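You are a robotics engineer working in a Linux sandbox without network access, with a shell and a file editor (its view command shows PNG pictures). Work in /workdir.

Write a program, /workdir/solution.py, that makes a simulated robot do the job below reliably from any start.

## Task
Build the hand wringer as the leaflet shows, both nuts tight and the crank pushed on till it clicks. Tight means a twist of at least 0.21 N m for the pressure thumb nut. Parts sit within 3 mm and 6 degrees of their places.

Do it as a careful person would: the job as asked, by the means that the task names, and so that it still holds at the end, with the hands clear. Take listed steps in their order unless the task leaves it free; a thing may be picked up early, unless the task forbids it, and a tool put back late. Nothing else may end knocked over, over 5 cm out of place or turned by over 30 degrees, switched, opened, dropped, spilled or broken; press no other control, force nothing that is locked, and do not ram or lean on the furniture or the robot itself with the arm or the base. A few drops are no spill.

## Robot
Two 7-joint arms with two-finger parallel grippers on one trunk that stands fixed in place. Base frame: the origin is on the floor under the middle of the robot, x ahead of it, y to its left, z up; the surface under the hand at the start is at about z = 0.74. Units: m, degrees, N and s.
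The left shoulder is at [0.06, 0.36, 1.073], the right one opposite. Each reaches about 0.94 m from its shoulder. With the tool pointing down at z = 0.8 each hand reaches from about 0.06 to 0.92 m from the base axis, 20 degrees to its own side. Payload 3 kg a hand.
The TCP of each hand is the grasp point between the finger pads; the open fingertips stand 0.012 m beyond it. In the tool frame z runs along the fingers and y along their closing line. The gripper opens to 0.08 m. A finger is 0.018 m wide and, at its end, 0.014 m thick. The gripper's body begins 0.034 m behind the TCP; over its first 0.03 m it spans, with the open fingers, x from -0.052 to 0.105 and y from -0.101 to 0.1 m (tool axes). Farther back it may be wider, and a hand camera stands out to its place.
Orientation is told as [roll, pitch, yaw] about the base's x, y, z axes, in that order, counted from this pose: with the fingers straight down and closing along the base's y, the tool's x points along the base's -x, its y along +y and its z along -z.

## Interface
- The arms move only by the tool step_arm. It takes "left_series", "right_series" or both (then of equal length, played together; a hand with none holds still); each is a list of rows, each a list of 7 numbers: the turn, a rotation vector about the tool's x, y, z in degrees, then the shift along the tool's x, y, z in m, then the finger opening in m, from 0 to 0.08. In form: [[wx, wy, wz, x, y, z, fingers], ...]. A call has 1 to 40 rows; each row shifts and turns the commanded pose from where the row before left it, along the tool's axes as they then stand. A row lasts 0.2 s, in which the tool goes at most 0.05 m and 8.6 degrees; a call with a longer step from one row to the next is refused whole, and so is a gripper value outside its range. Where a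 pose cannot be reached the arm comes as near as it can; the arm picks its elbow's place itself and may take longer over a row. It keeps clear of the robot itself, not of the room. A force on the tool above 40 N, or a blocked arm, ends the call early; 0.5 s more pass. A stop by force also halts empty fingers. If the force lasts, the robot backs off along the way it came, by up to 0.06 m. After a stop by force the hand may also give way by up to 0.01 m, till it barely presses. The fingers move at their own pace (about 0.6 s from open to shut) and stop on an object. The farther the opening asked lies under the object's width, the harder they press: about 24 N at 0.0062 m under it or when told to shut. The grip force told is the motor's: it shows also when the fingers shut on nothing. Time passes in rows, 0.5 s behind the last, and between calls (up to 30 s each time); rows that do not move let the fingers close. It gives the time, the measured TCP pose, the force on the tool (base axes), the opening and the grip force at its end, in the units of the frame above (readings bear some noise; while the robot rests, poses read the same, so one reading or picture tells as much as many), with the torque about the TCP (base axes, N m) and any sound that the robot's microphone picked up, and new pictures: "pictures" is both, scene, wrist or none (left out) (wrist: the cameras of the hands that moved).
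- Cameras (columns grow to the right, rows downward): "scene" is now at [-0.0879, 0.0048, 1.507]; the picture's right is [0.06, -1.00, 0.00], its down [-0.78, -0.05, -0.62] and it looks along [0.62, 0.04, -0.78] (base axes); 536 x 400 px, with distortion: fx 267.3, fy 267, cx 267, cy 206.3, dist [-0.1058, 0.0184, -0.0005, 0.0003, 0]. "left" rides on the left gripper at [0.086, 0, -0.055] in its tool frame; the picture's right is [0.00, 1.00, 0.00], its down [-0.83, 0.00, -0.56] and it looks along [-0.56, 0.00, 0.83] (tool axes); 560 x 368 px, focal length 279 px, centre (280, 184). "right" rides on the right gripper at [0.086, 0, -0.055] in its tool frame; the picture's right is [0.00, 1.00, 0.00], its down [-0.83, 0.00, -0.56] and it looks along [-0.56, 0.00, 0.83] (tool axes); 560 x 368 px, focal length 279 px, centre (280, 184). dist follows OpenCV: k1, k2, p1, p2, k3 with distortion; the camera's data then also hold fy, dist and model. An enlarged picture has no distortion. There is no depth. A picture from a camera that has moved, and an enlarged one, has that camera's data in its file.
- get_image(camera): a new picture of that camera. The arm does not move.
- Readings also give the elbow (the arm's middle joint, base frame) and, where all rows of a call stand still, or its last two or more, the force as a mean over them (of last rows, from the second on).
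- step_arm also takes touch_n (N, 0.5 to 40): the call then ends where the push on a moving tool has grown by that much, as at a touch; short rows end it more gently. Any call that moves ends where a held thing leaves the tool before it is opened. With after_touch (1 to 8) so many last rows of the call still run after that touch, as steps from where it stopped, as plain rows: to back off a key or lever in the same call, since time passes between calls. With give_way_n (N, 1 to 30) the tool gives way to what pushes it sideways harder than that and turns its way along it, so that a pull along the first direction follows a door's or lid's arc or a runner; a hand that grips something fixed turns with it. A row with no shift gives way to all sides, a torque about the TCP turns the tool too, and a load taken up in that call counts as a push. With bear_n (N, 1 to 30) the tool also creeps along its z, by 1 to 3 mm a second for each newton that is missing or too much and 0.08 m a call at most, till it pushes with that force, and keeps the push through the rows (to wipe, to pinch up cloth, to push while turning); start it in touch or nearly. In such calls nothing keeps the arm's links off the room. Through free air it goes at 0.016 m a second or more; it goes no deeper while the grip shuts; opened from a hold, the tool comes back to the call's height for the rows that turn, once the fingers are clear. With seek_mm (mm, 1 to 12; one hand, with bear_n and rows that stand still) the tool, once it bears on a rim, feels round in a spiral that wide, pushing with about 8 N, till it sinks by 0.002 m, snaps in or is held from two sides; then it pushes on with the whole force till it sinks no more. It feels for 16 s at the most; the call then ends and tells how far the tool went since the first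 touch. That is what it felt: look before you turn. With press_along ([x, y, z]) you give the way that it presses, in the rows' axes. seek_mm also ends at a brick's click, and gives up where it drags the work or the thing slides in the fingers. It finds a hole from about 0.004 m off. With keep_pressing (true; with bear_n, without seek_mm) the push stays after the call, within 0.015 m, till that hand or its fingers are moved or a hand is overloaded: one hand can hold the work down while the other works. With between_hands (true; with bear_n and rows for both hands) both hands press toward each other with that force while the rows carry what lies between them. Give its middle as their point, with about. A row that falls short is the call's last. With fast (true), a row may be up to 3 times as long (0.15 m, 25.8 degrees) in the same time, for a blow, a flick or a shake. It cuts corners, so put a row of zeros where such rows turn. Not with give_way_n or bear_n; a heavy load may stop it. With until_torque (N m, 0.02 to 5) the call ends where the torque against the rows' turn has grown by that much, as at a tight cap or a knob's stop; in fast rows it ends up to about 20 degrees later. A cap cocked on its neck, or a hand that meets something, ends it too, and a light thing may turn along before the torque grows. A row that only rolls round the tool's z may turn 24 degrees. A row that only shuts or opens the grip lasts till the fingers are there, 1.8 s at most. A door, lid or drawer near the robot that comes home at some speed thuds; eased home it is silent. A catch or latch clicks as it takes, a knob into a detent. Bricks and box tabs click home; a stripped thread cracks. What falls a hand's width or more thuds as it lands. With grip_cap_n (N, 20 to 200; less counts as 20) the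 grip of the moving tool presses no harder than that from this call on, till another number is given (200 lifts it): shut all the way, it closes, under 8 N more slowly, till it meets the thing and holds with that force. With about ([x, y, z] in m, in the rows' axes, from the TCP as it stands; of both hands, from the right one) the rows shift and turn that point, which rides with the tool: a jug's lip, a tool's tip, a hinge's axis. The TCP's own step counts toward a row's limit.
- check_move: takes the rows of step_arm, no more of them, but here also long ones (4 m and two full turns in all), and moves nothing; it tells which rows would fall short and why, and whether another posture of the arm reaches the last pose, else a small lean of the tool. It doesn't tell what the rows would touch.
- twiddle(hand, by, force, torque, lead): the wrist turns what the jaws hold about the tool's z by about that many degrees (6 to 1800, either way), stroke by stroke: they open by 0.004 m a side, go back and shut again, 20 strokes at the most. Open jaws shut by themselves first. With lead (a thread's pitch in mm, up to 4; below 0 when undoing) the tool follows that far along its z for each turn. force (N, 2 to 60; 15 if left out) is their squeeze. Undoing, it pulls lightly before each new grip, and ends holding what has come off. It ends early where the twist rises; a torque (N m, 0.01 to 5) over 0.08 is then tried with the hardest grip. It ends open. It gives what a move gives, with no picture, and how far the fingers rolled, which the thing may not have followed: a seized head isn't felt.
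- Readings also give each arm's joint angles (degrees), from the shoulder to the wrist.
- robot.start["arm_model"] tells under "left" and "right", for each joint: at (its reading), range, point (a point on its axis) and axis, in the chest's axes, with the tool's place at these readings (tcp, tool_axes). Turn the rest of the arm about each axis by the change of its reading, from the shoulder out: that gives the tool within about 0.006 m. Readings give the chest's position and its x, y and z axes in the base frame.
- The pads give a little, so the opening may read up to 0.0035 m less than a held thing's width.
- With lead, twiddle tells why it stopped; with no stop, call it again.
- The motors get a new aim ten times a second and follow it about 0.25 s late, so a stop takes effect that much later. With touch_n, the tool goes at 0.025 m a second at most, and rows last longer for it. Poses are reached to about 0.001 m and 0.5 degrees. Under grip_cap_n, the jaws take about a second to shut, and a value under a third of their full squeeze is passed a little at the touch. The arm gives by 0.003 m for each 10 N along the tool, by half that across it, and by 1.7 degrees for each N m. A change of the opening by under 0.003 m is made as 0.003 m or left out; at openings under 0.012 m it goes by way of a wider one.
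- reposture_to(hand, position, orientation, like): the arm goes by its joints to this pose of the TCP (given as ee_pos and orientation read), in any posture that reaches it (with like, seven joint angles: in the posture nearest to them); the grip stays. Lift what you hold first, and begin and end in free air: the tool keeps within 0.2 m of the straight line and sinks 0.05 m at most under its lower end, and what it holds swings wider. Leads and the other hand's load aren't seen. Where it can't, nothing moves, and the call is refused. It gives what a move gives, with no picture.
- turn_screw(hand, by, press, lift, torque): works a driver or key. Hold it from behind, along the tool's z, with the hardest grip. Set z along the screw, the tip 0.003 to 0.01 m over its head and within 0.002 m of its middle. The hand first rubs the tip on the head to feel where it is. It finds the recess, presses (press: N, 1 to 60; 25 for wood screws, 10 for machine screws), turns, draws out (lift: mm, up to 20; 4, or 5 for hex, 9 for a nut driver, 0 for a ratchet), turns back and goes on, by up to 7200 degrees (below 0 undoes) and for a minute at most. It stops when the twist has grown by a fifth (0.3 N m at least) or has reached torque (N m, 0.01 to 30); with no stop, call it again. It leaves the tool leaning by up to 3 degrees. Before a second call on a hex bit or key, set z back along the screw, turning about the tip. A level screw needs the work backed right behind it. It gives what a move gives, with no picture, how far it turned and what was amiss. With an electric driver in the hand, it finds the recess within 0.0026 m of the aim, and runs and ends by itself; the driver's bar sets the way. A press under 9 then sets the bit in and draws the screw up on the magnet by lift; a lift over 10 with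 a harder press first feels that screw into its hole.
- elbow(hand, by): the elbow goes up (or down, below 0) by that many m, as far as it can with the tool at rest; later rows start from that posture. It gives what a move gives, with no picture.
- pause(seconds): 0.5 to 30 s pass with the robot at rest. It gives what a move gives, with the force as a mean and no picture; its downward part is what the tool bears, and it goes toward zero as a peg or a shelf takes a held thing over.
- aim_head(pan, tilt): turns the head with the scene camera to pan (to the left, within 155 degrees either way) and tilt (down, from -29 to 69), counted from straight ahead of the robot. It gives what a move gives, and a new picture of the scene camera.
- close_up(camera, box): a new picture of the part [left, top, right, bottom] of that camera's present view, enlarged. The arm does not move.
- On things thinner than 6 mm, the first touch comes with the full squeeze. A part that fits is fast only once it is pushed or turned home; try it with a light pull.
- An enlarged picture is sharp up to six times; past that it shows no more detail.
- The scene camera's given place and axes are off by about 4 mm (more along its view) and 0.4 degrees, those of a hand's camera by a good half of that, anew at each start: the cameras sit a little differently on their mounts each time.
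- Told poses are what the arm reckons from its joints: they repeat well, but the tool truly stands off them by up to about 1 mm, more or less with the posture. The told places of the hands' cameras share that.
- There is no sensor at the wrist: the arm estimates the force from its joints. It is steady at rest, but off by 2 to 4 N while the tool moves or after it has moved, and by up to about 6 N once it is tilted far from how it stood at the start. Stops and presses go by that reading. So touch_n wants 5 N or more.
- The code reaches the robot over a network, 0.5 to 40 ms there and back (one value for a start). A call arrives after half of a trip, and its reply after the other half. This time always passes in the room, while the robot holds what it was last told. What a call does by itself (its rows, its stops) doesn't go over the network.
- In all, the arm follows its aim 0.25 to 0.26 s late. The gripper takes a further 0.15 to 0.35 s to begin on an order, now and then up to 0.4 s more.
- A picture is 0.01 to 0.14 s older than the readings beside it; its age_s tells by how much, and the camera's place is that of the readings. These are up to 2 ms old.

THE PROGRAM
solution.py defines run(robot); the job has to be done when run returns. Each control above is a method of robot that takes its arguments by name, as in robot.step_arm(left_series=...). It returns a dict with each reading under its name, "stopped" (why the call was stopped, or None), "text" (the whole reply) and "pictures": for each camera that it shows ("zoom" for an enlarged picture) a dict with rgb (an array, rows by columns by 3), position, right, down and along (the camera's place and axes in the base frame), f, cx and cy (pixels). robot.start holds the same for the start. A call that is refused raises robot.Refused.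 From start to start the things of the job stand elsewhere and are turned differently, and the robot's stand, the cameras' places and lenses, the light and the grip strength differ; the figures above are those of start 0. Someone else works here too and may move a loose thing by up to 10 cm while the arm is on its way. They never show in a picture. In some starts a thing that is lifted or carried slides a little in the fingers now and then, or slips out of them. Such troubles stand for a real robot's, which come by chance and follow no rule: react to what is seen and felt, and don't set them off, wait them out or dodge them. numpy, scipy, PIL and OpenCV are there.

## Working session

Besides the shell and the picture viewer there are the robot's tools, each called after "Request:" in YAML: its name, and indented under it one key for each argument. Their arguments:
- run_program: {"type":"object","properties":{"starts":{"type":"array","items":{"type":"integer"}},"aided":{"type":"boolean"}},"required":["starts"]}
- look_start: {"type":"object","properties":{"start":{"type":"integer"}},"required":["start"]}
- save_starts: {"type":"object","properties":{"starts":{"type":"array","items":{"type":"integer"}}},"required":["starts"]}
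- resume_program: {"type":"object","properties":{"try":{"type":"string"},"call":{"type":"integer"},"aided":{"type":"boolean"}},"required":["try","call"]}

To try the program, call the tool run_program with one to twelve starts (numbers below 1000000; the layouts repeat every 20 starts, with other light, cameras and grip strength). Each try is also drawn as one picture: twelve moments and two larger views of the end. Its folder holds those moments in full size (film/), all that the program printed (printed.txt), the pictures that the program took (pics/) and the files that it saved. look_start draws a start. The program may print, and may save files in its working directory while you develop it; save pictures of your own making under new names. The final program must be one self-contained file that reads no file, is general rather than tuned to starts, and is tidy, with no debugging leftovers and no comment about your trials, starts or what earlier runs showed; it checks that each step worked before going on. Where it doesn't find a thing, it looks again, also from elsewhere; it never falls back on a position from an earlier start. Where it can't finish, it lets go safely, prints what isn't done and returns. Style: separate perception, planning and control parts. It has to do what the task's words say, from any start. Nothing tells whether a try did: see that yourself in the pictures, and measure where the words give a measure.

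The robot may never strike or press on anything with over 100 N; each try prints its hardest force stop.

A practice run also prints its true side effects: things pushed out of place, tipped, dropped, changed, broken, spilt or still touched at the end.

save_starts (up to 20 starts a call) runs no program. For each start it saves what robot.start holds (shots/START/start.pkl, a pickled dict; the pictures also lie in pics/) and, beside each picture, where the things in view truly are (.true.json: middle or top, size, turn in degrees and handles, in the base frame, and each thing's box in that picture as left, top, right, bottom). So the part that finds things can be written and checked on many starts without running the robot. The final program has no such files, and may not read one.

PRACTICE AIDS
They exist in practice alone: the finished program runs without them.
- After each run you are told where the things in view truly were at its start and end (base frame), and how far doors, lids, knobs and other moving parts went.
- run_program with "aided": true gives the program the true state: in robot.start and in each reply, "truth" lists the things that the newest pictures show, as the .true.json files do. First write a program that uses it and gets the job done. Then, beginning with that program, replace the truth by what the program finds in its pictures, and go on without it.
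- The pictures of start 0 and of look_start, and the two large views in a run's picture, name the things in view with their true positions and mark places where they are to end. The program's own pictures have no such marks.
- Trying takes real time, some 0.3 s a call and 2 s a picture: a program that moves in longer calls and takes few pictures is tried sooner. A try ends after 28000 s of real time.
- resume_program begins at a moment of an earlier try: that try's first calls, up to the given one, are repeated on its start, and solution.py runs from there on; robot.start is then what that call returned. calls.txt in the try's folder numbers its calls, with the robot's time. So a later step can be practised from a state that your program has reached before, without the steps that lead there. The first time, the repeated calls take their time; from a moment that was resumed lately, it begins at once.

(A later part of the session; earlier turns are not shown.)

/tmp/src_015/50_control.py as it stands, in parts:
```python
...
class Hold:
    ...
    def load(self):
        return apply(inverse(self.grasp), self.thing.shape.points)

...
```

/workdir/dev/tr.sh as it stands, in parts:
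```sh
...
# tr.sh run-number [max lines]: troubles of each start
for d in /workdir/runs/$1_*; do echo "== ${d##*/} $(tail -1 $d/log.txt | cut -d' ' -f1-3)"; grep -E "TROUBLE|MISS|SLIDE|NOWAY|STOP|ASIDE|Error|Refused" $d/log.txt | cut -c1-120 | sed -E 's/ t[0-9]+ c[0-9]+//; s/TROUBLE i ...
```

Request:
resume_program:
  try: "015_start42"
  call: 557

```text
start 42: the program ran to its end; ended at 1131 s after 34 calls; force stops 0; side effects: none; picture: runs/016_start42/film.png
truly, at the start (base frame, m): wringer bed middle [0.69, 0.041, 0.815], turned -6.0 degrees; lower bearing block middle [0.526, 0.276, 0.759], turned -23.0 degrees; middle bearing block middle [0.648, 0.293, 0.767], turned -90.0 degrees; top bearing block middle [0.669, 0.38, 0.758], turned 44.0 degrees; rubber buffer middle [0.596, 0.422, 0.755], turned -144.0 degrees; lower bearing block middle [0.821, -0.102, 0.759], turned 61.0 degrees; middle bearing block middle [0.648, -0.253, 0.767], turned -90.0 degrees; top bearing block middle [0.673, -0.316, 0.758], turned 12.0 degrees; rubber buffer middle [0.648, -0.365, 0.755], turned -90.0 degrees; drip tray middle [0.735, -0.234, 0.756], turned -90.0 degrees; cream drive roller middle [0.814, -0.29, 0.767], turned 0.0 degrees; red top roller middle [0.814, 0.33, 0.767], turned 0.0 degrees; top bar middle [0.735, 0.33, 0.755], turned -90.0 degrees; pressure thumb nut middle [0.54, 0.351, 0.749], turned -118.0 degrees; pressure thumb nut middle [0.624, -0.469, 0.747], turned 10.0 degrees; crank middle [0.734, -0.375, 0.759], turned 67.0 degrees
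truly, at the end (base frame, m): wringer bed middle [0.69, 0.041, 0.815], turned -6.0 degrees; lower bearing block middle [0.592, 0.051, 0.779], turned -6.0 degrees; middle bearing block middle [0.787, 0.032, 0.816], turned 174.0 degrees; top bearing block middle [0.787, 0.031, 0.843], turned 175.0 degrees; rubber buffer middle [0.787, 0.031, 0.858], turned 174.0 degrees; lower bearing block middle [0.787, 0.032, 0.779], turned -5.0 degrees; middle bearing block middle [0.592, 0.051, 0.816], turned -5.0 degrees; top bearing block middle [0.592, 0.05, 0.843], turned -6.0 degrees; drip tray middle [0.689, 0.041, 0.767], turned -6.0 degrees; red top roller middle [0.69, 0.04, 0.834], turned 84.0 degrees; top bar middle [0.689, 0.041, 0.87], turned -6.0 degrees; pressure thumb nut middle [0.789, 0.049, 0.883], turned 123.0 degrees; pressure thumb nut middle [0.59, 0.033, 0.883], turned 46.0 degrees; crank middle [0.735, -0.375, 0.759], turned 66.0 degrees; wringer leaflet middle [1.036, -0.007, 0.873], turned -72.0 degrees; wringer bar board middle [0.7, 0.33, 0.747], turned -90.0 degrees
, -76.7] F [-1.4, 0.5, 2.7] T [-0.05, -0.27, 0.16] w 0.0288 g 26.4 None []
roll2 t 1076.9 pos [788.9  48.3 891.7] yaw [-0.2, 0.3, -77.6] F [-2.3, 0.9, 3.2] T [-0.08, -0.19, 0.16] w 0.0288 g 26.0 None []
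roll3 t 1078.5 pos [788.9  48.3 891.7] yaw [-0.2, 0.3, -78.6] F [0.3, 1.0, 1.8] T [-0.05, 0.21, 0.24] w 0.0288 g 26.0 None []
roll4 t 1080.0 pos [788.9  48.3 891.7] yaw [-0.2, 0.3, -79.6] F [-1.7, 0.9, 3.1] T [-0.11, -0.2, 0.24] w 0.0288 g 25.8 None []
roll5 t 1081.5 pos [788.9  48.3 891.7] yaw [-0.2, 0.3, -80.5] F [-0.2, 1.1, 2.5] T [-0.02, 0.15, 0.32] w 0.0288 g 26.2 None []
roll6 t 1083.0 pos [788.9  48.  891.7] yaw [-0.2, 0.3, -84.8] F [-2.2, 0.3, 4.1] T [-0.12, -0.21, 0.27] w 0.0291 g 26.2 None []
roll7 t 1084.5 pos [788.8  48.2 891.6] yaw [-0.2, 0.3, -88.8] F [-2.0, 0.9, 2.6] T [-0.07, -0.19, 0.17] w 0.0294 g 26.0 None []
roll8 t 1086.0 pos [788.8  48.1 891.6] yaw [-0.2, 0.3, -92.6] F [-1.0, 0.9, 1.8] T [-0.16, -0.02, 0.21] w 0.0294 g 26.0 None []
roll9 t 1087.5 pos [788.8  48.  891.7] yaw [-0.2, 0.3, -96.7] F [0.8, 0.1, 1.7] T [-0.13, -0.02, 0.28] w 0.0294 g 25.7 None []
roll10 t 1089.1 pos [788.8  48.1 891.7] yaw [-0.3, 0.3, -101.1] F [-2.6, -0.9, 0.9] T [-0.23, -0.26, 0.13] w 0.0291 g 25.7 None []
roll11 t 1090.6 pos [788.7  47.7 891.6] yaw [-0.3, 0.3, -104.9] F [-4.4, -1.6, 1.7] T [-0.14, -0.35, -0.09] w 0.0288 g 26.1 None []
open t 1092.7 pos [788.7  47.7 891.6] yaw [-0.3, 0.4, -105.0] F [-0.6, 0.2, 1.4] T [-0.12, -0.19, 0.02] w 0.0448 g 0.0 None []
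back t 1094.4 pos [789.2  48.9 891.8] yaw [0.1, 0.2, -75.0] F [0.6, -0.4, 1.5] T [0.04, -0.02, 0.09] w 0.0448 g 0.0 None []
time: 1130.8
left_ee_pos: [0.7891, 0.0485, 0.8935]
left_orientation: [0.0, 0.6, -45.2]
left_wrist_force: [0.6, 0.0, 1.3]
left_mean force: [0.79, 0.09, 1.31]
left_torque: [0.0, -0.11, 0.11]
left_width: 0.0451
left_finger_force: 0.2
left_joint angles: [18.9, 61.8, 8.9, 47.8, -8.5, 71.3, -19.3]
left_elbow: [0.3559, 0.245, 1.15]
right_ee_pos: [0.3007, -0.5806, 1.0782]
right_orientation: [-0.1, -0.1, 0.2]
right_wrist_force: [-0.8, -2.7, 1.0]
right_mean force: [-0.73, -2.71, 0.96]
right_torque: [0.43, 0.13, 0.01]
right_width: 0.0493
right_finger_force: 0.1
right_joint angles: [-2.1, -50.6, -35.1, 153.7, -27.7, 73.1, -17.7]
right_elbow: [-0.143, -0.4001, 1.326]
chest position: [-0.0001, 0.0001, 1.0731]
chest axes: [[1.0, 0.0, 0.0], [0.0, 1.0, 0.0], [0.0, 0.0, 1.0]]
head pan, tilt: [-0.3, 44.3]
fingers rolled: 210.0
strokes: 5
stopped: the twist at the wrist rose to the torque asked for
```

```bash
cd /workdir && head -42 runs/016_start42/printed.txt | cut -c1-170
```

```text
start t 1042.6 pos [789.2  48.9 891.9] yaw [0.1, 0.2, -75.2] F [-0.6, 0.0, 1.6] T [-0.04, -0.18, 0.22] w 0.0448 g 0.1 None []
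still t 1043.9 pos [789.2  48.8 892. ] yaw [0.1, 0.2, -75.2] F [-0.7, 0.0, 1.6] T [-0.03, -0.17, 0.22] w 0.0448 g 0.2 None []
grip t 1045.6 pos [788.7  48.6 891.9] yaw [0.0, 0.2, -75.1] F [-2.7, -0.9, 1.6] T [0.05, -0.4, 0.23] w 0.0285 g 26.0 None []
still t 1046.9 pos [788.7  48.7 891.9] yaw [0.0, 0.2, -75.1] F [-4.9, 0.2, 2.5] T [-0.03, -0.32, 0.21] w 0.0288 g 25.6 None []
roll0 t 1048.4 pos [788.7  48.6 892. ] yaw [0.0, 0.2, -75.6] F [-3.1, 0.8, 2.5] T [-0.07, -0.3, 0.41] w 0.0285 g 26.1 None []
roll1 t 1049.9 pos [788.7  48.7 891.9] yaw [0.0, 0.2, -76.6] F [-2.4, 1.6, 3.0] T [-0.04, 0.06, 0.52] w 0.0288 g 25.9 None []
roll2 t 1051.5 pos [788.7  48.7 891.9] yaw [0.0, 0.2, -77.6] F [-1.2, 1.5, 2.9] T [-0.07, 0.18, 0.49] w 0.0288 g 26.2 None []
roll3 t 1053.0 pos [788.7  48.6 891.9] yaw [-0.1, 0.2, -78.5] F [-1.1, 0.8, 2.3] T [-0.11, -0.11, 0.48] w 0.0288 g 26.3 None []
roll4 t 1054.5 pos [788.7  48.6 891.9] yaw [-0.1, 0.2, -79.5] F [0.6, 0.9, 1.5] T [-0.13, 0.09, 0.52] w 0.0288 g 26.1 None []
roll5 t 1056.0 pos [788.7  48.6 891.9] yaw [-0.1, 0.2, -80.4] F [-1.0, 2.1, 2.5] T [-0.15, 0.09, 0.48] w 0.0288 g 26.4 None []
roll6 t 1057.5 pos [788.7  48.7 891.9] yaw [-0.1, 0.2, -84.7] F [-1.7, 1.0, 3.8] T [-0.01, 0.08, 0.45] w 0.0291 g 25.9 None []
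roll7 t 1059.0 pos [788.7  48.7 891.9] yaw [-0.1, 0.3, -88.8] F [0.7, -0.6, 1.3] T [-0.06, -0.29, 0.29] w 0.0294 g 26.9 None []
roll8 t 1060.5 pos [788.7  48.5 891.9] yaw [-0.1, 0.2, -92.7] F [-2.0, 1.3, 4.0] T [-0.09, -0.01, 0.35] w 0.0294 g 25.9 None []
roll9 t 1062.0 pos [788.7  48.5 891.9] yaw [-0.1, 0.2, -96.7] F [1.3, -0.1, 1.9] T [0.0, -0.04, 0.28] w 0.0294 g 26.3 None []
roll10 t 1063.6 pos [788.7  48.4 892. ] yaw [-0.1, 0.3, -101.1] F [0.9, -0.6, 1.9] T [-0.13, -0.35, 0.24] w 0.0291 g 25.9 None []
roll11 t 1065.1 pos [788.7  48.1 892. ] yaw [-0.2, 0.3, -104.8] F [-5.1, 2.0, 2.9] T [-0.15, -0.37, 0.15] w 0.0285 g 26.0 None []
open t 1067.6 pos [788.7  48.1 892. ] yaw [-0.1, 0.3, -104.9] F [-0.2, 0.5, 1.9] T [-0.14, -0.22, 0.23] w 0.0445 g 0.1 None []
back t 1069.3 pos [789.3  48.4 891.7] yaw [-0.2, 0.2, -74.9] F [0.4, 0.5, 1.4] T [-0.16, -0.09, 0.1] w 0.0445 g 0.0 None []
grip t 1071.1 pos [788.9  48.3 891.7] yaw [-0.2, 0.2, -75.0] F [-4.0, 1.7, 3.8] T [-0.14, -0.08, 0.0] w 0.0288 g 26.1 None []
still t 1072.4 pos [788.9  48.3 891.7] yaw [-0.3, 0.2, -75.0] F [-4.4, 1.6, 4.0] T [-0.16, -0.08, -0.03] w 0.0288 g 25.9 None []
roll0 t 1073.9 pos [788.9  48.3 891.7] yaw [-0.2, 0.3, -75.9] F [-0.7, 0.2, 1.9] T [-0.07, -0.33, 0.1] w 0.0288 g 25.9 None []
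roll1 t 1075.4 pos [788.9  48.3 891.7] yaw [-0.2, 0.3, -76.7] F [-1.4, 0.5, 2.7] T [-0.05, -0.27, 0.16] w 0.0288 g 26.4 None []
roll2 t 1076.9 pos [788.9  48.3 891.7] yaw [-0.2, 0.3, -77.6] F [-2.3, 0.9, 3.2] T [-0.08, -0.19, 0.16] w 0.0288 g 26.0 None []
roll3 t 1078.5 pos [788.9  48.3 891.7] yaw [-0.2, 0.3, -78.6] F [0.3, 1.0, 1.8] T [-0.05, 0.21, 0.24] w 0.0288 g 26.0 None []
roll4 t 1080.0 pos [788.9  48.3 891.7] yaw [-0.2, 0.3, -79.6] F [-1.7, 0.9, 3.1] T [-0.11, -0.2, 0.24] w 0.0288 g 25.8 None []
roll5 t 1081.5 pos [788.9  48.3 891.7] yaw [-0.2, 0.3, -80.5] F [-0.2, 1.1, 2.5] T [-0.02, 0.15, 0.32] w 0.0288 g 26.2 None []
roll6 t 1083.0 pos [788.9  48.  891.7] yaw [-0.2, 0.3, -84.8] F [-2.2, 0.3, 4.1] T [-0.12, -0.21, 0.27] w 0.0291 g 26.2 None []
roll7 t 1084.5 pos [788.8  48.2 891.6] yaw [-0.2, 0.3, -88.8] F [-2.0, 0.9, 2.6] T [-0.07, -0.19, 0.17] w 0.0294 g 26.0 None []
roll8 t 1086.0 pos [788.8  48.1 891.6] yaw [-0.2, 0.3, -92.6] F [-1.0, 0.9, 1.8] T [-0.16, -0.02, 0.21] w 0.0294 g 26.0 None []
roll9 t 1087.5 pos [788.8  48.  891.7] yaw [-0.2, 0.3, -96.7] F [0.8, 0.1, 1.7] T [-0.13, -0.02, 0.28] w 0.0294 g 25.7 None []
roll10 t 1089.1 pos [788.8  48.1 891.7] yaw [-0.3, 0.3, -101.1] F [-2.6, -0.9, 0.9] T [-0.23, -0.26, 0.13] w 0.0291 g 25.7 None []
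roll11 t 1090.6 pos [788.7  47.7 891.6] yaw [-0.3, 0.3, -104.9] F [-4.4, -1.6, 1.7] T [-0.14, -0.35, -0.09] w 0.0288 g 26.1 None []
open t 1092.7 pos [788.7  47.7 891.6] yaw [-0.3, 0.4, -105.0] F [-0.6, 0.2, 1.4] T [-0.12, -0.19, 0.02] w 0.0448 g 0.0 None []
back t 1094.4 pos [789.2  48.9 891.8] yaw [0.1, 0.2, -75.0] F [0.6, -0.4, 1.5] T [0.04, -0.02, 0.09] w 0.0448 g 0.0 None []
time: 1130.8
left_ee_pos: [0.7891, 0.0485, 0.8935]
left_orientation: [0.0, 0.6, -45.2]
left_wrist_force: [0.6, 0.0, 1.3]
left_mean force: [0.79, 0.09, 1.31]
left_torque: [0.0, -0.11, 0.11]
left_width: 0.0451
left_finger_force: 0.2
```

```bash
cd /workdir && cat > /tmp/exp1.py <<'EOF'
import numpy as np
np.set_printoptions(precision=3, suppress=True)
def run(robot):
    r = robot.start
    hand = min(("left","right"), key=lambda h: r[h+"_ee_pos"][2])
    p0 = np.array(r[hand+'_ee_pos'])
    def nut(r):
        t = r.get('truth') or []
        t = t if isinstance(t, list) else list(t.values())
        c = [x for x in t if 'nut' in str(x.get('name','')) and np.linalg.norm(np.array(x['middle'])[:2]-p0[:2])<0.03]
        return {k: v for k, v in c[0].items() if k not in ('box','size','name','handles')} if c else str(t)[:200]
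    def show(tag, r, pic=False): print(tag, 'z', round(r[hand+'_ee_pos'][2]*1e3,1), 'yaw', r[hand+'_orientation'][2], 'Fz', r[hand+'_wrist_force'][2], 'T', r[hand+'_torque'][2], 'w', r[hand+'_width'], 'g', r[hand+'_finger_force'], r['stopped'] or '', nut(r) if pic else '')
    def step(rows, **k): return robot.step_arm(**{hand+'_series': rows}, **k)
    still = lambda o, n=2: [[0,0,0,0,0,0,o]]*n
    show('still', step(still(0.045), pictures='wrist'), 1)
    show('back', step([[0,0,-15,0,0,0,0.045]]*2))
    for rep in range(6):
        show('grip', step(still(0.0,4), pictures='wrist'), 1)
        for k in range(4):
            show(f'roll{k}', step([[0,0,5,0,0,0,0.0]]*3, pictures='wrist'), 1)
        show('open', step(still(0.045), pictures='wrist'), 1)
        step([[0,0,-15,0,0,0,0.045]]*4)
    step([[0,0,15,0,0,0,0.045]]*2)
    for tq in (0.22, 0.26):
        r = robot.twiddle(hand=hand, by=300, force=15, torque=tq, lead=1.25)
        print(r['text'].splitlines()[-3:])
        show('after', step(still(0.045), pictures='wrist'), 1)
EOF
cp /tmp/exp1.py solution.py; sed -n 544,547p runs/015_start42/calls.txt
```

```text
544 1013.0 s step_arm
545 1015.8 s step_arm
546 1030.4 s twiddle
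547 1031.3 s step_arm
```

Request:
resume_program:
  try: "015_start42"
  call: 545
  aided: true

```text
start 42: the program crashed; ended at 1017 s after 1 calls; force stops 0; side effects: none; picture: runs/017_start42/film.png
truly, at the start (base frame, m): wringer bed middle [0.69, 0.041, 0.815], turned -6.0 degrees; lower bearing block middle [0.526, 0.276, 0.759], turned -23.0 degrees; middle bearing block middle [0.648, 0.293, 0.767], turned -90.0 degrees; top bearing block middle [0.669, 0.38, 0.758], turned 44.0 degrees; rubber buffer middle [0.596, 0.422, 0.755], turned -144.0 degrees; lower bearing block middle [0.821, -0.102, 0.759], turned 61.0 degrees; middle bearing block middle [0.648, -0.253, 0.767], turned -90.0 degrees; top bearing block middle [0.673, -0.316, 0.758], turned 12.0 degrees; rubber buffer middle [0.648, -0.365, 0.755], turned -90.0 degrees; drip tray middle [0.735, -0.234, 0.756], turned -90.0 degrees; cream drive roller middle [0.814, -0.29, 0.767], turned 0.0 degrees; red top roller middle [0.814, 0.33, 0.767], turned 0.0 degrees; top bar middle [0.735, 0.33, 0.755], turned -90.0 degrees; pressure thumb nut middle [0.54, 0.351, 0.749], turned -118.0 degrees; pressure thumb nut middle [0.624, -0.469, 0.747], turned 10.0 degrees; crank middle [0.734, -0.375, 0.759], turned 67.0 degrees
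truly, at the end (base frame, m): wringer bed middle [0.69, 0.041, 0.815], turned -6.0 degrees; lower bearing block middle [0.592, 0.051, 0.779], turned -6.0 degrees; middle bearing block middle [0.787, 0.031, 0.816], turned 174.0 degrees; lower bearing block middle [0.787, 0.031, 0.779], turned -5.0 degrees; middle bearing block middle [0.591, 0.051, 0.816], turned -6.0 degrees; top bearing block middle [0.592, 0.05, 0.843], turned -6.0 degrees; rubber buffer middle [0.592, 0.051, 0.858], turned -6.0 degrees; drip tray middle [0.689, 0.041, 0.767], turned -6.0 degrees; cream drive roller middle [0.682, 0.042, 0.797], turned 85.0 degrees; red top roller middle [0.69, 0.04, 0.834], turned 84.0 degrees; top bar middle [0.689, 0.041, 0.87], turned -6.0 degrees; pressure thumb nut middle [0.59, 0.033, 0.883], turned 60.0 degrees; crank middle [0.735, -0.375, 0.759], turned 66.0 degrees; wringer bar board middle [0.7, 0.33, 0.747], turned -90.0 degrees; wringer crank board middle [0.7, -0.29, 0.747], turned -90.0 degrees; wringer leaflet middle [1.036, -0.007, 0.873], turned -72.0 degrees
Traceback (most recent call last):
  File "solution.py", line 15, in run
    show('still', step(still(0.045), pictures='wrist'), 1)
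    ~~~~^^^^^^^^^^^^^^^^^^^^^^^^^^^^^^^^^^^^^^^^^^^^^^^^^^
  File "solution.py", line 12, in show
    def show(tag, r, pic=False): print(tag, 'z', round(r[hand+'_ee_pos'][2]*1e3,1), 'yaw', r[hand+'_orientation'][2], 'Fz', r[hand+'_wrist_force'][2], 'T', r[hand+'_torque'][2], 'w', r[hand+'_width'], 'g', r[hand+'_finger_force'], r['stopped'] or '', nut(r) if pic else '')
                                                                                                                                                                                                                                                           ~~~^^^
  File "solution.py", line 10, in nut
    c = [x for x in t if 'nut' in str(x.get('name','')) and np.linalg.norm(np.array(x['middle'])[:2]-p0[:2])<0.03]
                                                                                    ~^^^^^^^^^^
KeyError: 'middle'
```

```bash
cd /workdir && cat runs/017_start42/printed.txt | cut -c1-170
```

```text
Traceback (most recent call last):
  File "solution.py", line 15, in run
    show('still', step(still(0.045), pictures='wrist'), 1)
    ~~~~^^^^^^^^^^^^^^^^^^^^^^^^^^^^^^^^^^^^^^^^^^^^^^^^^^
  File "solution.py", line 12, in show
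    def show(tag, r, pic=False): print(tag, 'z', round(r[hand+'_ee_pos'][2]*1e3,1), 'yaw', r[hand+'_orientation'][2], 'Fz', r[hand+'_wrist_force'][2], 'T', r[hand+'_torqu
                                                                                                                                                                          
  File "solution.py", line 10, in nut
    c = [x for x in t if 'nut' in str(x.get('name','')) and np.linalg.norm(np.array(x['middle'])[:2]-p0[:2])<0.03]
                                                                                    ~^^^^^^^^^^
KeyError: 'middle'
```

```bash
cd /workdir && f=$(find shots/0 -name "*scene*.true.json" | head -1); python -c "
import json,sys; t=json.load(open('$f')); print(type(t)); t=t if isinstance(t,list) else t; print([x for x in (t if isinstance(t,list) else t.get('things',t)) if 'nut' in str(x)][:1])"
```

```text
<class 'dict'>
[{'name': 'pressure thumb nut', 'centre': [0.352, 0.153, 0.747], 'size': [0.03, 0.03, 0.014], 'yaw': 81.0, 'tilt': 0, 'foot_top_z': [0.74, 0.754], 'box': [229, 236, 239, 246]}]
```

```bash
cd /workdir && sed -i "s/x\['middle'\]/x['centre']/; s/t = t if isinstance(t, list) else list(t.values())/t = t if isinstance(t, list) else t.get('things', [])/; s/return {k: v for k, v in c\[0\].items() if k not in ('box','size','name','handles')}/return (c[0]['yaw'], c[0]['foot_top_z'][0])/" /tmp/exp1.py && cp /tmp/exp1.py solution.py
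```

```text
(no output)
```

Request:
resume_program:
  try: "015_start42"
  call: 545
  aided: true

```text
start 42: the program ran to its end; ended at 1120 s after 49 calls; force stops 0; side effects: none; picture: runs/018_start42/film.png
truly, at the start (base frame, m): wringer bed middle [0.69, 0.041, 0.815], turned -6.0 degrees; lower bearing block middle [0.526, 0.276, 0.759], turned -23.0 degrees; middle bearing block middle [0.648, 0.293, 0.767], turned -90.0 degrees; top bearing block middle [0.669, 0.38, 0.758], turned 44.0 degrees; rubber buffer middle [0.596, 0.422, 0.755], turned -144.0 degrees; lower bearing block middle [0.821, -0.102, 0.759], turned 61.0 degrees; middle bearing block middle [0.648, -0.253, 0.767], turned -90.0 degrees; top bearing block middle [0.673, -0.316, 0.758], turned 12.0 degrees; rubber buffer middle [0.648, -0.365, 0.755], turned -90.0 degrees; drip tray middle [0.735, -0.234, 0.756], turned -90.0 degrees; cream drive roller middle [0.814, -0.29, 0.767], turned 0.0 degrees; red top roller middle [0.814, 0.33, 0.767], turned 0.0 degrees; top bar middle [0.735, 0.33, 0.755], turned -90.0 degrees; pressure thumb nut middle [0.54, 0.351, 0.749], turned -118.0 degrees; pressure thumb nut middle [0.624, -0.469, 0.747], turned 10.0 degrees; crank middle [0.734, -0.375, 0.759], turned 67.0 degrees
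truly, at the end (base frame, m): wringer bed middle [0.689, 0.041, 0.815], turned -6.0 degrees; lower bearing block middle [0.592, 0.051, 0.779], turned -6.0 degrees; middle bearing block middle [0.787, 0.031, 0.816], turned 174.0 degrees; lower bearing block middle [0.787, 0.031, 0.779], turned -5.0 degrees; middle bearing block middle [0.591, 0.051, 0.816], turned -6.0 degrees; top bearing block middle [0.592, 0.05, 0.843], turned -6.0 degrees; rubber buffer middle [0.592, 0.051, 0.858], turned -6.0 degrees; drip tray middle [0.689, 0.041, 0.767], turned -6.0 degrees; top bar middle [0.689, 0.041, 0.87], turned -6.0 degrees; pressure thumb nut middle [0.59, 0.033, 0.883], turned 32.0 degrees; crank middle [0.735, -0.375, 0.759], turned 66.0 degrees; wringer bar board middle [0.7, 0.33, 0.747], turned -90.0 degrees; wringer crank board middle [0.7, -0.29, 0.747], turned -90.0 degrees; wringer leaflet middle [1.036, -0.007, 0.873], turned -72.0 degrees
93.0 yaw -104.3 Fz 3.4 T 0.43 w 0.0291 g 25.7  (40.0, 0.876)
open z 892.8 yaw -104.8 Fz 2.6 T 0.29 w 0.0451 g 0.1  (40.0, 0.876)
grip z 892.9 yaw -44.7 Fz 2.2 T 0.07 w 0.0291 g 25.7  (40.0, 0.876)
roll0 z 893.0 yaw -59.9 Fz 2.5 T 0.27 w 0.0291 g 25.9  (40.0, 0.876)
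roll1 z 893.0 yaw -74.3 Fz 3.6 T 0.52 w 0.0291 g 26.1  (40.0, 0.876)
roll2 z 893.2 yaw -89.7 Fz 2.5 T 0.15 w 0.0291 g 26.3  (40.0, 0.876)
roll3 z 893.3 yaw -104.1 Fz 1.8 T 0.29 w 0.0291 g 26.1  (39.0, 0.876)
open z 893.3 yaw -104.7 Fz 1.0 T 0.11 w 0.0451 g 0.0  (39.0, 0.876)
grip z 893.0 yaw -44.5 Fz 1.8 T 0.22 w 0.0291 g 25.9  (39.0, 0.876)
roll0 z 893.0 yaw -59.4 Fz 3.1 T 0.19 w 0.0291 g 26.2  (39.0, 0.876)
roll1 z 893.0 yaw -74.2 Fz 2.1 T 0.43 w 0.0291 g 26.0  (39.0, 0.876)
roll2 z 893.1 yaw -89.6 Fz 1.3 T 0.22 w 0.0291 g 26.1  (39.0, 0.876)
roll3 z 893.2 yaw -104.3 Fz 2.7 T 0.51 w 0.0291 g 25.8  (39.0, 0.876)
open z 893.2 yaw -104.3 Fz 1.9 T 0.27 w 0.0451 g 0.0  (39.0, 0.876)
grip z 893.0 yaw -44.7 Fz 1.6 T 0.17 w 0.0291 g 25.7  (39.0, 0.876)
roll0 z 892.9 yaw -59.5 Fz 3.8 T 0.18 w 0.0291 g 25.9  (39.0, 0.876)
roll1 z 892.8 yaw -74.2 Fz 2.9 T 0.45 w 0.0291 g 26.1  (38.0, 0.876)
roll2 z 892.9 yaw -89.6 Fz 2.4 T 0.2 w 0.0291 g 25.7  (38.0, 0.876)
roll3 z 893.2 yaw -104.3 Fz 1.9 T 0.4 w 0.0291 g 26.2  (38.0, 0.876)
open z 893.1 yaw -104.3 Fz 1.4 T 0.19 w 0.0451 g 0.1  (38.0, 0.876)
grip z 892.8 yaw -44.7 Fz 2.2 T 0.28 w 0.0291 g 25.9  (38.0, 0.876)
roll0 z 892.8 yaw -59.7 Fz 1.7 T 0.23 w 0.0291 g 25.8  (38.0, 0.876)
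roll1 z 892.8 yaw -74.2 Fz 3.2 T 0.36 w 0.0291 g 25.7  (38.0, 0.876)
roll2 z 892.8 yaw -89.8 Fz 2.6 T 0.23 w 0.0291 g 25.4  (38.0, 0.876)
roll3 z 893.0 yaw -104.5 Fz 3.9 T 0.4 w 0.0291 g 26.0  (38.0, 0.876)
open z 893.1 yaw -104.5 Fz 2.1 T 0.21 w 0.0451 g 0.0  (38.0, 0.876)
grip z 893.0 yaw -44.6 Fz 2.3 T 0.23 w 0.0291 g 26.0  (38.0, 0.876)
roll0 z 893.0 yaw -59.7 Fz 2.3 T 0.35 w 0.0291 g 25.8  (37.0, 0.876)
roll1 z 892.9 yaw -74.5 Fz 1.4 T 0.35 w 0.0291 g 26.4  (37.0, 0.876)
roll2 z 892.9 yaw -89.6 Fz 1.5 T 0.33 w 0.0291 g 25.3  (37.0, 0.876)
roll3 z 892.9 yaw -104.2 Fz 3.6 T 0.42 w 0.0291 g 25.8  (37.0, 0.876)
open z 892.9 yaw -104.7 Fz 1.9 T 0.1 w 0.0451 g 0.0  (37.0, 0.876)
['head pan, tilt: [-0.3, 44.3]', 'fingers rolled: 300.0', 'strokes: 5']
after z 893.5 yaw 166.6 Fz 0.5 T 0.14 w 0.0458 g 0.1  (32.0, 0.876)
['fingers rolled: 1.0', 'strokes: 2', 'stopped: the twist at the wrist rose to the torque asked for']
after z 893.5 yaw 163.8 Fz 1.3 T 0.18 w 0.0448 g 0.2  (32.0, 0.876)
```

```bash
cd /workdir && cat runs/018_start42/printed.txt | cut -c1-170 | head -24
```

```text
still z 893.0 yaw -74.6 Fz 2.6 T 0.21 w 0.0448 g 0.2  (60.0, 0.876)
back z 892.5 yaw -44.6 Fz 2.3 T 0.21 w 0.0448 g 0.0  
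grip z 892.5 yaw -44.8 Fz 3.1 T 0.23 w 0.0285 g 26.1  (60.0, 0.876)
roll0 z 892.5 yaw -59.3 Fz 3.0 T 0.51 w 0.0288 g 26.0  (47.0, 0.876)
roll1 z 892.6 yaw -74.4 Fz 3.4 T 0.4 w 0.0294 g 26.0  (40.0, 0.876)
roll2 z 892.8 yaw -90.0 Fz 2.3 T 0.19 w 0.0291 g 25.9  (40.0, 0.876)
roll3 z 893.0 yaw -104.3 Fz 3.4 T 0.43 w 0.0291 g 25.7  (40.0, 0.876)
open z 892.8 yaw -104.8 Fz 2.6 T 0.29 w 0.0451 g 0.1  (40.0, 0.876)
grip z 892.9 yaw -44.7 Fz 2.2 T 0.07 w 0.0291 g 25.7  (40.0, 0.876)
roll0 z 893.0 yaw -59.9 Fz 2.5 T 0.27 w 0.0291 g 25.9  (40.0, 0.876)
roll1 z 893.0 yaw -74.3 Fz 3.6 T 0.52 w 0.0291 g 26.1  (40.0, 0.876)
roll2 z 893.2 yaw -89.7 Fz 2.5 T 0.15 w 0.0291 g 26.3  (40.0, 0.876)
roll3 z 893.3 yaw -104.1 Fz 1.8 T 0.29 w 0.0291 g 26.1  (39.0, 0.876)
open z 893.3 yaw -104.7 Fz 1.0 T 0.11 w 0.0451 g 0.0  (39.0, 0.876)
grip z 893.0 yaw -44.5 Fz 1.8 T 0.22 w 0.0291 g 25.9  (39.0, 0.876)
roll0 z 893.0 yaw -59.4 Fz 3.1 T 0.19 w 0.0291 g 26.2  (39.0, 0.876)
roll1 z 893.0 yaw -74.2 Fz 2.1 T 0.43 w 0.0291 g 26.0  (39.0, 0.876)
roll2 z 893.1 yaw -89.6 Fz 1.3 T 0.22 w 0.0291 g 26.1  (39.0, 0.876)
roll3 z 893.2 yaw -104.3 Fz 2.7 T 0.51 w 0.0291 g 25.8  (39.0, 0.876)
open z 893.2 yaw -104.3 Fz 1.9 T 0.27 w 0.0451 g 0.0  (39.0, 0.876)
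grip z 893.0 yaw -44.7 Fz 1.6 T 0.17 w 0.0291 g 25.7  (39.0, 0.876)
roll0 z 892.9 yaw -59.5 Fz 3.8 T 0.18 w 0.0291 g 25.9  (39.0, 0.876)
roll1 z 892.8 yaw -74.2 Fz 2.9 T 0.45 w 0.0291 g 26.1  (38.0, 0.876)
roll2 z 892.9 yaw -89.6 Fz 2.4 T 0.2 w 0.0291 g 25.7  (38.0, 0.876)
```

```bash
cd /workdir
grep -B6 "fell short" runs/015_start{44,48,52,53}/log.txt | sed -E 's/runs.015_start//; s/.log.txt//; s/ t[0-9]+ c[0-9]+//; s/ +/ /g' | cut -c1-210 | grep -E "TEXT|TROUBLE|SCREW|WAY" | head -50; python - <<'EOF'
import pickle,numpy as np
s=pickle.load(open('/workdir/shots/0/start.pkl','rb'))
for h in ('left','right'):
    m=s['arm_model'][h]; print(m['range'], m['axis'][6], m['tool_axes'])
EOF
```

```text
44-[297] TEXT right hand out of reach, approached as far as the arm can: row 14 (row 14: joint 1 at its end (1 is at the shoulder); short by 0.008 m and 1.0 degrees)
44-[298] TEXT right hand out of reach, approached as far as the arm can: row 1 (row 1: joint 1 at its end (1 is at the shoulder); short by 0.008 m and 1.0 degrees)
44:[298] TROUBLE in advance : the right arm fell short
44-[618] SCREW (1800, 0.3) False None 1090.0 [482.7 104.4 896.8] []
44-[622] TEXT left hand out of reach, approached as far as the arm can: row 5 (row 5: joint 2, 7 at its end (1 is at the shoulder); short by 0.001 m and 7.0 degrees)
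44-[623] TEXT left hand out of reach, approached as far as the arm can: row 2 (row 2: joint 2, 7 at its end (1 is at the shoulder); short by 0.001 m and 4.0 degrees)
44:[623] TROUBLE in advance : the left arm fell short
48-[562] SCREW (1800, 0.3) False None 1080.0 [539. 150.6 897.7] []
48-[566] TEXT left hand out of reach, approached as far as the arm can: row 5 (row 5: joint 2, 7 at its end (1 is at the shoulder); short by 0.001 m and 7.0 degrees)
48-[568] TEXT left hand out of reach, approached as far as the arm can: row 1 (row 1: joint 2, 7 at its end (1 is at the shoulder); short by 0.001 m and 4.0 degrees)
48:[568] TROUBLE in advance : the left arm fell short
48-[580] SCREW (1800, 0.3) False None 1080.0 [539.4 150. 894.6] []
48-[583] TEXT left hand out of reach, approached as far as the arm can: row 6 (row 6: joint 2, 7 at its end (1 is at the shoulder); short by 0.001 m and 7.0 degrees)
48-[585] TEXT left hand out of reach, approached as far as the arm can: row 1 (row 1: joint 2, 7 at its end (1 is at the shoulder); short by 0.001 m and 4.0 degrees)
48:[585] TROUBLE in advance : the left arm fell short
48-[610] SCREW (1800, 0.3) False None 1080.0 [594.8 -40.7 897.6] []
48-[614] TEXT right hand out of reach, approached as far as the arm can: row 4 (row 4: joint 7 at its end (1 is at the shoulder); short by 0.0 m and 3.0 degrees)
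48-[616] TEXT right hand out of reach, approached as far as the arm can: row 1 (row 1: joint 7 at its end (1 is at the shoulder); short by 0.0 m and 4.0 degrees)
48:[616] TROUBLE in advance : the right arm fell short
48-[628] SCREW (1800, 0.3) False None 1080.0 [594.7 -40.4 894.4] []
48-[632] TEXT right hand out of reach, approached as far as the arm can: row 4 (row 4: joint 7 at its end (1 is at the shoulder); short by 0.001 m and 3.0 degrees)
48-[634] TEXT right hand out of reach, approached as far as the arm can: row 1 (row 1: joint 7 at its end (1 is at the shoulder); short by 0.0 m and 4.0 degrees)
48:[634] TROUBLE in advance : the right arm fell short
52-[635] SCREW (1800, 0.3) False None 478.0 [561.3 221.1 896.1] []
52-[643] SCREW (1800, 0.3) False None 241.0 [560.5 224.2 896.5] []
52-[646] TEXT left hand out of reach, approached as far as the arm can: row 1 (row 1: joint 2, 7 at its end (1 is at the shoulder); short by 0.001 m and 4.0 degrees)
52:[648] TROUBLE in advance : the left arm fell short
53-[497] SCREW (1800, 0.3) False None 1090.0 [387.8 10.6 897. ] []
53-[500] TEXT left hand out of reach, approached as far as the arm can: row 6 (row 6: joint 2, 7 at its end (1 is at the shoulder); short by 0.001 m and 7.0 degrees)
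53-[501] TEXT left hand out of reach, approached as far as the arm can: row 2 (row 2: joint 2, 7 at its end (1 is at the shoulder); short by 0.001 m and 4.0 degrees)
53:[501] TROUBLE in advance : the left arm fell short
53-[513] SCREW (1800, 0.3) False None 1090.0 [387.6 10.8 893.6] []
53-[516] TEXT left hand out of reach, approached as far as the arm can: row 5 (row 5: joint 2, 7 at its end (1 is at the shoulder); short by 0.001 m and 7.0 degrees)
53-[517] TEXT left hand out of reach, approached as far as the arm can: row 2 (row 2: joint 2, 7 at its end (1 is at the shoulder); short by 0.001 m and 4.0 degrees)
53:[517] TROUBLE in advance : the left arm fell short
53-[581] SCREW (1800, 0.3) False None 910.0 [387.1 12.8 897.8] []
53-[584] TEXT left hand out of reach, approached as far as the arm can: row 5 (row 5: joint 2, 7 at its end (1 is at the shoulder); short by 0.001 m and 6.0 degrees)
53-[585] TEXT left hand out of reach, approached as far as the arm can: row 2 (row 2: joint 2, 7 at its end (1 is at the shoulder); short by 0.001 m and 4.0 degrees)
53:[585] TROUBLE in advance : the left arm fell short
[[-164.0, 164.0], [-99.0, 99.0], [-164.0, 164.0], [6.0, 174.0], [-164.0, 164.0], [-33.0, 179.0], [-209.0, 119.0]] [0.0002, 0.0004, 1.0] [[-1.0, -0.0002, 0.0002], [-0.0002, 1.0, -0.0004], [-0.0002, -0.0004, -1.0]]
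[[-164.0, 164.0], [-99.0, 99.0], [-164.0, 164.0], [6.0, 174.0], [-164.0, 164.0], [-33.0, 179.0], [-209.0, 119.0]] [0.0004, 0.0003, -1.0] [[-1.0, 0.0, -0.0004], [0.0, 1.0, 0.0003], [0.0004, 0.0003, -1.0]]
```

```bash
cd /workdir && cat > /tmp/exp1.py <<'EOF'
import numpy as np
np.set_printoptions(precision=3, suppress=True)
def run(robot):
    r = robot.start
    hand = min(("left","right"), key=lambda h: r[h+"_ee_pos"][2])
    p0 = np.array(r[hand+'_ee_pos'])
    def nut(r):
        t = r.get('truth') or []
        t = t if isinstance(t, list) else t.get('things', [])
        c = [x for x in t if 'nut' in str(x.get('name','')) and np.linalg.norm(np.array(x['centre'])[:2]-p0[:2])<0.03]
        return (c[0]['yaw'], c[0]['foot_top_z'][0]) if c else None
    def step(rows, **k): return robot.step_arm(**{hand+'_series': rows}, **k)
    still = lambda o, n=2: [[0,0,0,0,0,0,o]]*n
    def roll(d, o): n = int(abs(d)//20)+1; return step([[0,0,d/n,0,0,0,o]]*n)
    def wring():
        roll(-30, .045); r0 = step(still(0.0)); W=[]; T=[]
        for k in range(9):
            r = roll(7, 0.0); W.append(r[hand+'_width']*1e3); T.append(r[hand+'_torque'][2])
        r1 = step(still(.045), pictures='wrist'); roll(-33, .045)
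        print('wring W', np.round(W,1), 'T0', r0[hand+'_torque'][2], 'T', np.array(T), 'T1', r1[hand+'_torque'][2], nut(r1), round(r1['time']))
    def tw(by, force, tq):
        j = step(still(.045))[hand+'_joint angles'][6]
        r = robot.twiddle(hand=hand, by=by, force=force, torque=tq, lead=1.25)
        d = r[hand+'_joint angles'][6] - j
        print('tw', by, force, tq, r.get('fingers rolled'), r.get('strokes'), r['stopped'], 'dj', round(d), 'pos', np.array(r[hand+'_ee_pos'])-p0, round(r['time']))
        r = roll(d if hand=='left' else -d, .045); r = step(still(.045), pictures='wrist'); print('  back', r[hand+'_orientation'], nut(r))
    for k in range(4): wring()
    tw(1800, 40, 0.24)
    for k in range(2): wring()
    tw(600, 40, 0.24)
    for k in range(3): wring()
    tw(300, 40, 0.24); tw(300, 40, 0.24); tw(300, 40, 0.28)
EOF
cp /tmp/exp1.py solution.py
```

```text
(no output)
```

Request:
resume_program:
  try: "015_start42"
  call: 536
  aided: true

```text
start 42: the program ran to its end; ended at 1169 s after 137 calls; force stops 0; side effects: none; picture: runs/019_start42/film.png
truly, at the start (base frame, m): wringer bed middle [0.69, 0.041, 0.815], turned -6.0 degrees; lower bearing block middle [0.526, 0.276, 0.759], turned -23.0 degrees; middle bearing block middle [0.648, 0.293, 0.767], turned -90.0 degrees; top bearing block middle [0.669, 0.38, 0.758], turned 44.0 degrees; rubber buffer middle [0.596, 0.422, 0.755], turned -144.0 degrees; lower bearing block middle [0.821, -0.102, 0.759], turned 61.0 degrees; middle bearing block middle [0.648, -0.253, 0.767], turned -90.0 degrees; top bearing block middle [0.673, -0.316, 0.758], turned 12.0 degrees; rubber buffer middle [0.648, -0.365, 0.755], turned -90.0 degrees; drip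 tray middle [0.735, -0.234, 0.756], turned -90.0 degrees; cream drive roller middle [0.814, -0.29, 0.767], turned 0.0 degrees; red top roller middle [0.814, 0.33, 0.767], turned 0.0 degrees; top bar middle [0.735, 0.33, 0.755], turned -90.0 degrees; pressure thumb nut middle [0.54, 0.351, 0.749], turned -118.0 degrees; pressure thumb nut middle [0.624, -0.469, 0.747], turned 10.0 degrees; crank middle [0.734, -0.375, 0.759], turned 67.0 degrees
truly, at the end (base frame, m): wringer bed middle [0.689, 0.041, 0.815], turned -6.0 degrees; lower bearing block middle [0.592, 0.051, 0.779], turned -6.0 degrees; middle bearing block middle [0.787, 0.031, 0.816], turned 174.0 degrees; lower bearing block middle [0.787, 0.031, 0.779], turned -5.0 degrees; middle bearing block middle [0.591, 0.051, 0.816], turned -6.0 degrees; top bearing block middle [0.592, 0.05, 0.843], turned -6.0 degrees; rubber buffer middle [0.592, 0.051, 0.858], turned -6.0 degrees; drip tray middle [0.689, 0.041, 0.767], turned -6.0 degrees; cream drive roller middle [0.682, 0.042, 0.797], turned 85.0 degrees; red top roller middle [0.69, 0.04, 0.834], turned 84.0 degrees; top bar middle [0.689, 0.041, 0.87], turned -6.0 degrees; pressure thumb nut middle [0.59, 0.033, 0.883], turned 34.0 degrees; crank middle [0.735, -0.375, 0.759], turned 66.0 degrees; wringer bar board middle [0.7, 0.33, 0.747], turned -90.0 degrees; wringer crank board middle [0.7, -0.29, 0.747], turned -90.0 degrees; wringer leaflet middle [1.036, -0.007, 0.873], turned -72.0 degrees
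wring W [28.5 28.5 28.5 28.5 28.5 28.5 28.5 28.5 28.5] T0 0.31 T [0.33 0.33 0.32 0.31 0.23 0.22 0.24 0.1  0.2 ] T1 0.16 (-3.0, 0.88) 949
wring W [28.5 28.5 28.5 28.5 28.5 28.5 28.5 28.5 28.5] T0 0.28 T [0.12 0.2  0.18 0.23 0.09 0.21 0.24 0.27 0.2 ] T1 0.18 (-64.0, 0.88) 960
wring W [28.5 28.5 28.5 28.5 28.5 28.5 28.5 28.5 28.5] T0 0.06 T [0.24 0.15 0.12 0.08 0.08 0.16 0.31 0.31 0.26] T1 0.28 (-124.0, 0.879) 972
wring W [28.5 28.5 28.5 28.5 28.5 28.5 28.5 28.5 28.5] T0 0.11 T [0.14 0.   0.07 0.11 0.19 0.12 0.08 0.25 0.18] T1 0.18 (176.0, 0.879) 984
tw 1800 40 0.24 852.0 7 the twist at the wrist rose to the torque asked for dj -70 pos [-0.001 -0.002 -0.002] 1047
  back [-0.1, -0.4, -80.4] (45.0, 0.876)
wring W [28.8 28.8 29.1 29.4 29.1 28.8 29.1 29.4 29.1] T0 0.0 T [0.07 0.39 0.3  0.26 0.18 0.31 0.51 0.39 0.21] T1 0.18 (42.0, 0.876) 1059
wring W [29.1 28.8 29.1 29.4 29.1 28.8 28.8 29.4 29.4] T0 0.27 T [0.01 0.43 0.39 0.34 0.24 0.14 0.57 0.37 0.18] T1 0.11 (39.0, 0.876) 1071
tw 600 40 0.24 11.0 2 the twist at the wrist rose to the torque asked for dj -19 pos [-0.001 -0.001 -0.003] 1086
  back [0.0, -0.1, -82.4] (38.0, 0.876)
wring W [29.1 28.8 29.1 29.4 29.4 28.8 28.8 29.4 29.4] T0 0.14 T [0.19 0.16 0.45 0.41 0.2  0.14 0.51 0.21 0.16] T1 0.03 (38.0, 0.876) 1098
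wring W [29.1 28.8 29.1 29.4 29.4 28.8 28.8 29.4 29.4] T0 0.26 T [0.36 0.22 0.38 0.4  0.27 0.11 0.42 0.34 0.27] T1 0.12 (37.0, 0.876) 1109
wring W [29.1 28.8 28.8 29.4 29.4 29.1 28.8 29.1 29.4] T0 0.35 T [0.37 0.19 0.6  0.46 0.32 0.29 0.54 0.36 0.34] T1 0.14 (35.0, 0.876) 1120
tw 300 40 0.24 20.0 2 the twist at the wrist rose to the torque asked for dj -19 pos [-0.001 -0.001 -0.003] 1136
  back [-0.1, 0.0, -84.0] (35.0, 0.876)
tw 300 40 0.24 17.0 2 the twist at the wrist rose to the torque asked for dj -15 pos [-0.001 -0.001 -0.003] 1151
  back [0.0, -0.1, -85.4] (35.0, 0.876)
tw 300 40 0.28 2.0 2 the twist at the wrist rose to the torque asked for dj -16 pos [-0.001 -0.001 -0.003] 1167
  back [-0.1, -0.1, -86.7] (34.0, 0.876)
```

```bash
cd /workdir && cat runs/019_start42/printed.txt | cut -c1-200 | head -12
```

```text
wring W [28.5 28.5 28.5 28.5 28.5 28.5 28.5 28.5 28.5] T0 0.31 T [0.33 0.33 0.32 0.31 0.23 0.22 0.24 0.1  0.2 ] T1 0.16 (-3.0, 0.88) 949
wring W [28.5 28.5 28.5 28.5 28.5 28.5 28.5 28.5 28.5] T0 0.28 T [0.12 0.2  0.18 0.23 0.09 0.21 0.24 0.27 0.2 ] T1 0.18 (-64.0, 0.88) 960
wring W [28.5 28.5 28.5 28.5 28.5 28.5 28.5 28.5 28.5] T0 0.06 T [0.24 0.15 0.12 0.08 0.08 0.16 0.31 0.31 0.26] T1 0.28 (-124.0, 0.879) 972
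wring W [28.5 28.5 28.5 28.5 28.5 28.5 28.5 28.5 28.5] T0 0.11 T [0.14 0.   0.07 0.11 0.19 0.12 0.08 0.25 0.18] T1 0.18 (176.0, 0.879) 984
tw 1800 40 0.24 852.0 7 the twist at the wrist rose to the torque asked for dj -70 pos [-0.001 -0.002 -0.002] 1047
  back [-0.1, -0.4, -80.4] (45.0, 0.876)
wring W [28.8 28.8 29.1 29.4 29.1 28.8 29.1 29.4 29.1] T0 0.0 T [0.07 0.39 0.3  0.26 0.18 0.31 0.51 0.39 0.21] T1 0.18 (42.0, 0.876) 1059
wring W [29.1 28.8 29.1 29.4 29.1 28.8 28.8 29.4 29.4] T0 0.27 T [0.01 0.43 0.39 0.34 0.24 0.14 0.57 0.37 0.18] T1 0.11 (39.0, 0.876) 1071
tw 600 40 0.24 11.0 2 the twist at the wrist rose to the torque asked for dj -19 pos [-0.001 -0.001 -0.003] 1086
  back [0.0, -0.1, -82.4] (38.0, 0.876)
wring W [29.1 28.8 29.1 29.4 29.4 28.8 28.8 29.4 29.4] T0 0.14 T [0.19 0.16 0.45 0.41 0.2  0.14 0.51 0.21 0.16] T1 0.03 (38.0, 0.876) 1098
wring W [29.1 28.8 29.1 29.4 29.4 28.8 28.8 29.4 29.4] T0 0.26 T [0.36 0.22 0.38 0.4  0.27 0.11 0.42 0.34 0.27] T1 0.12 (37.0, 0.876) 1109
```

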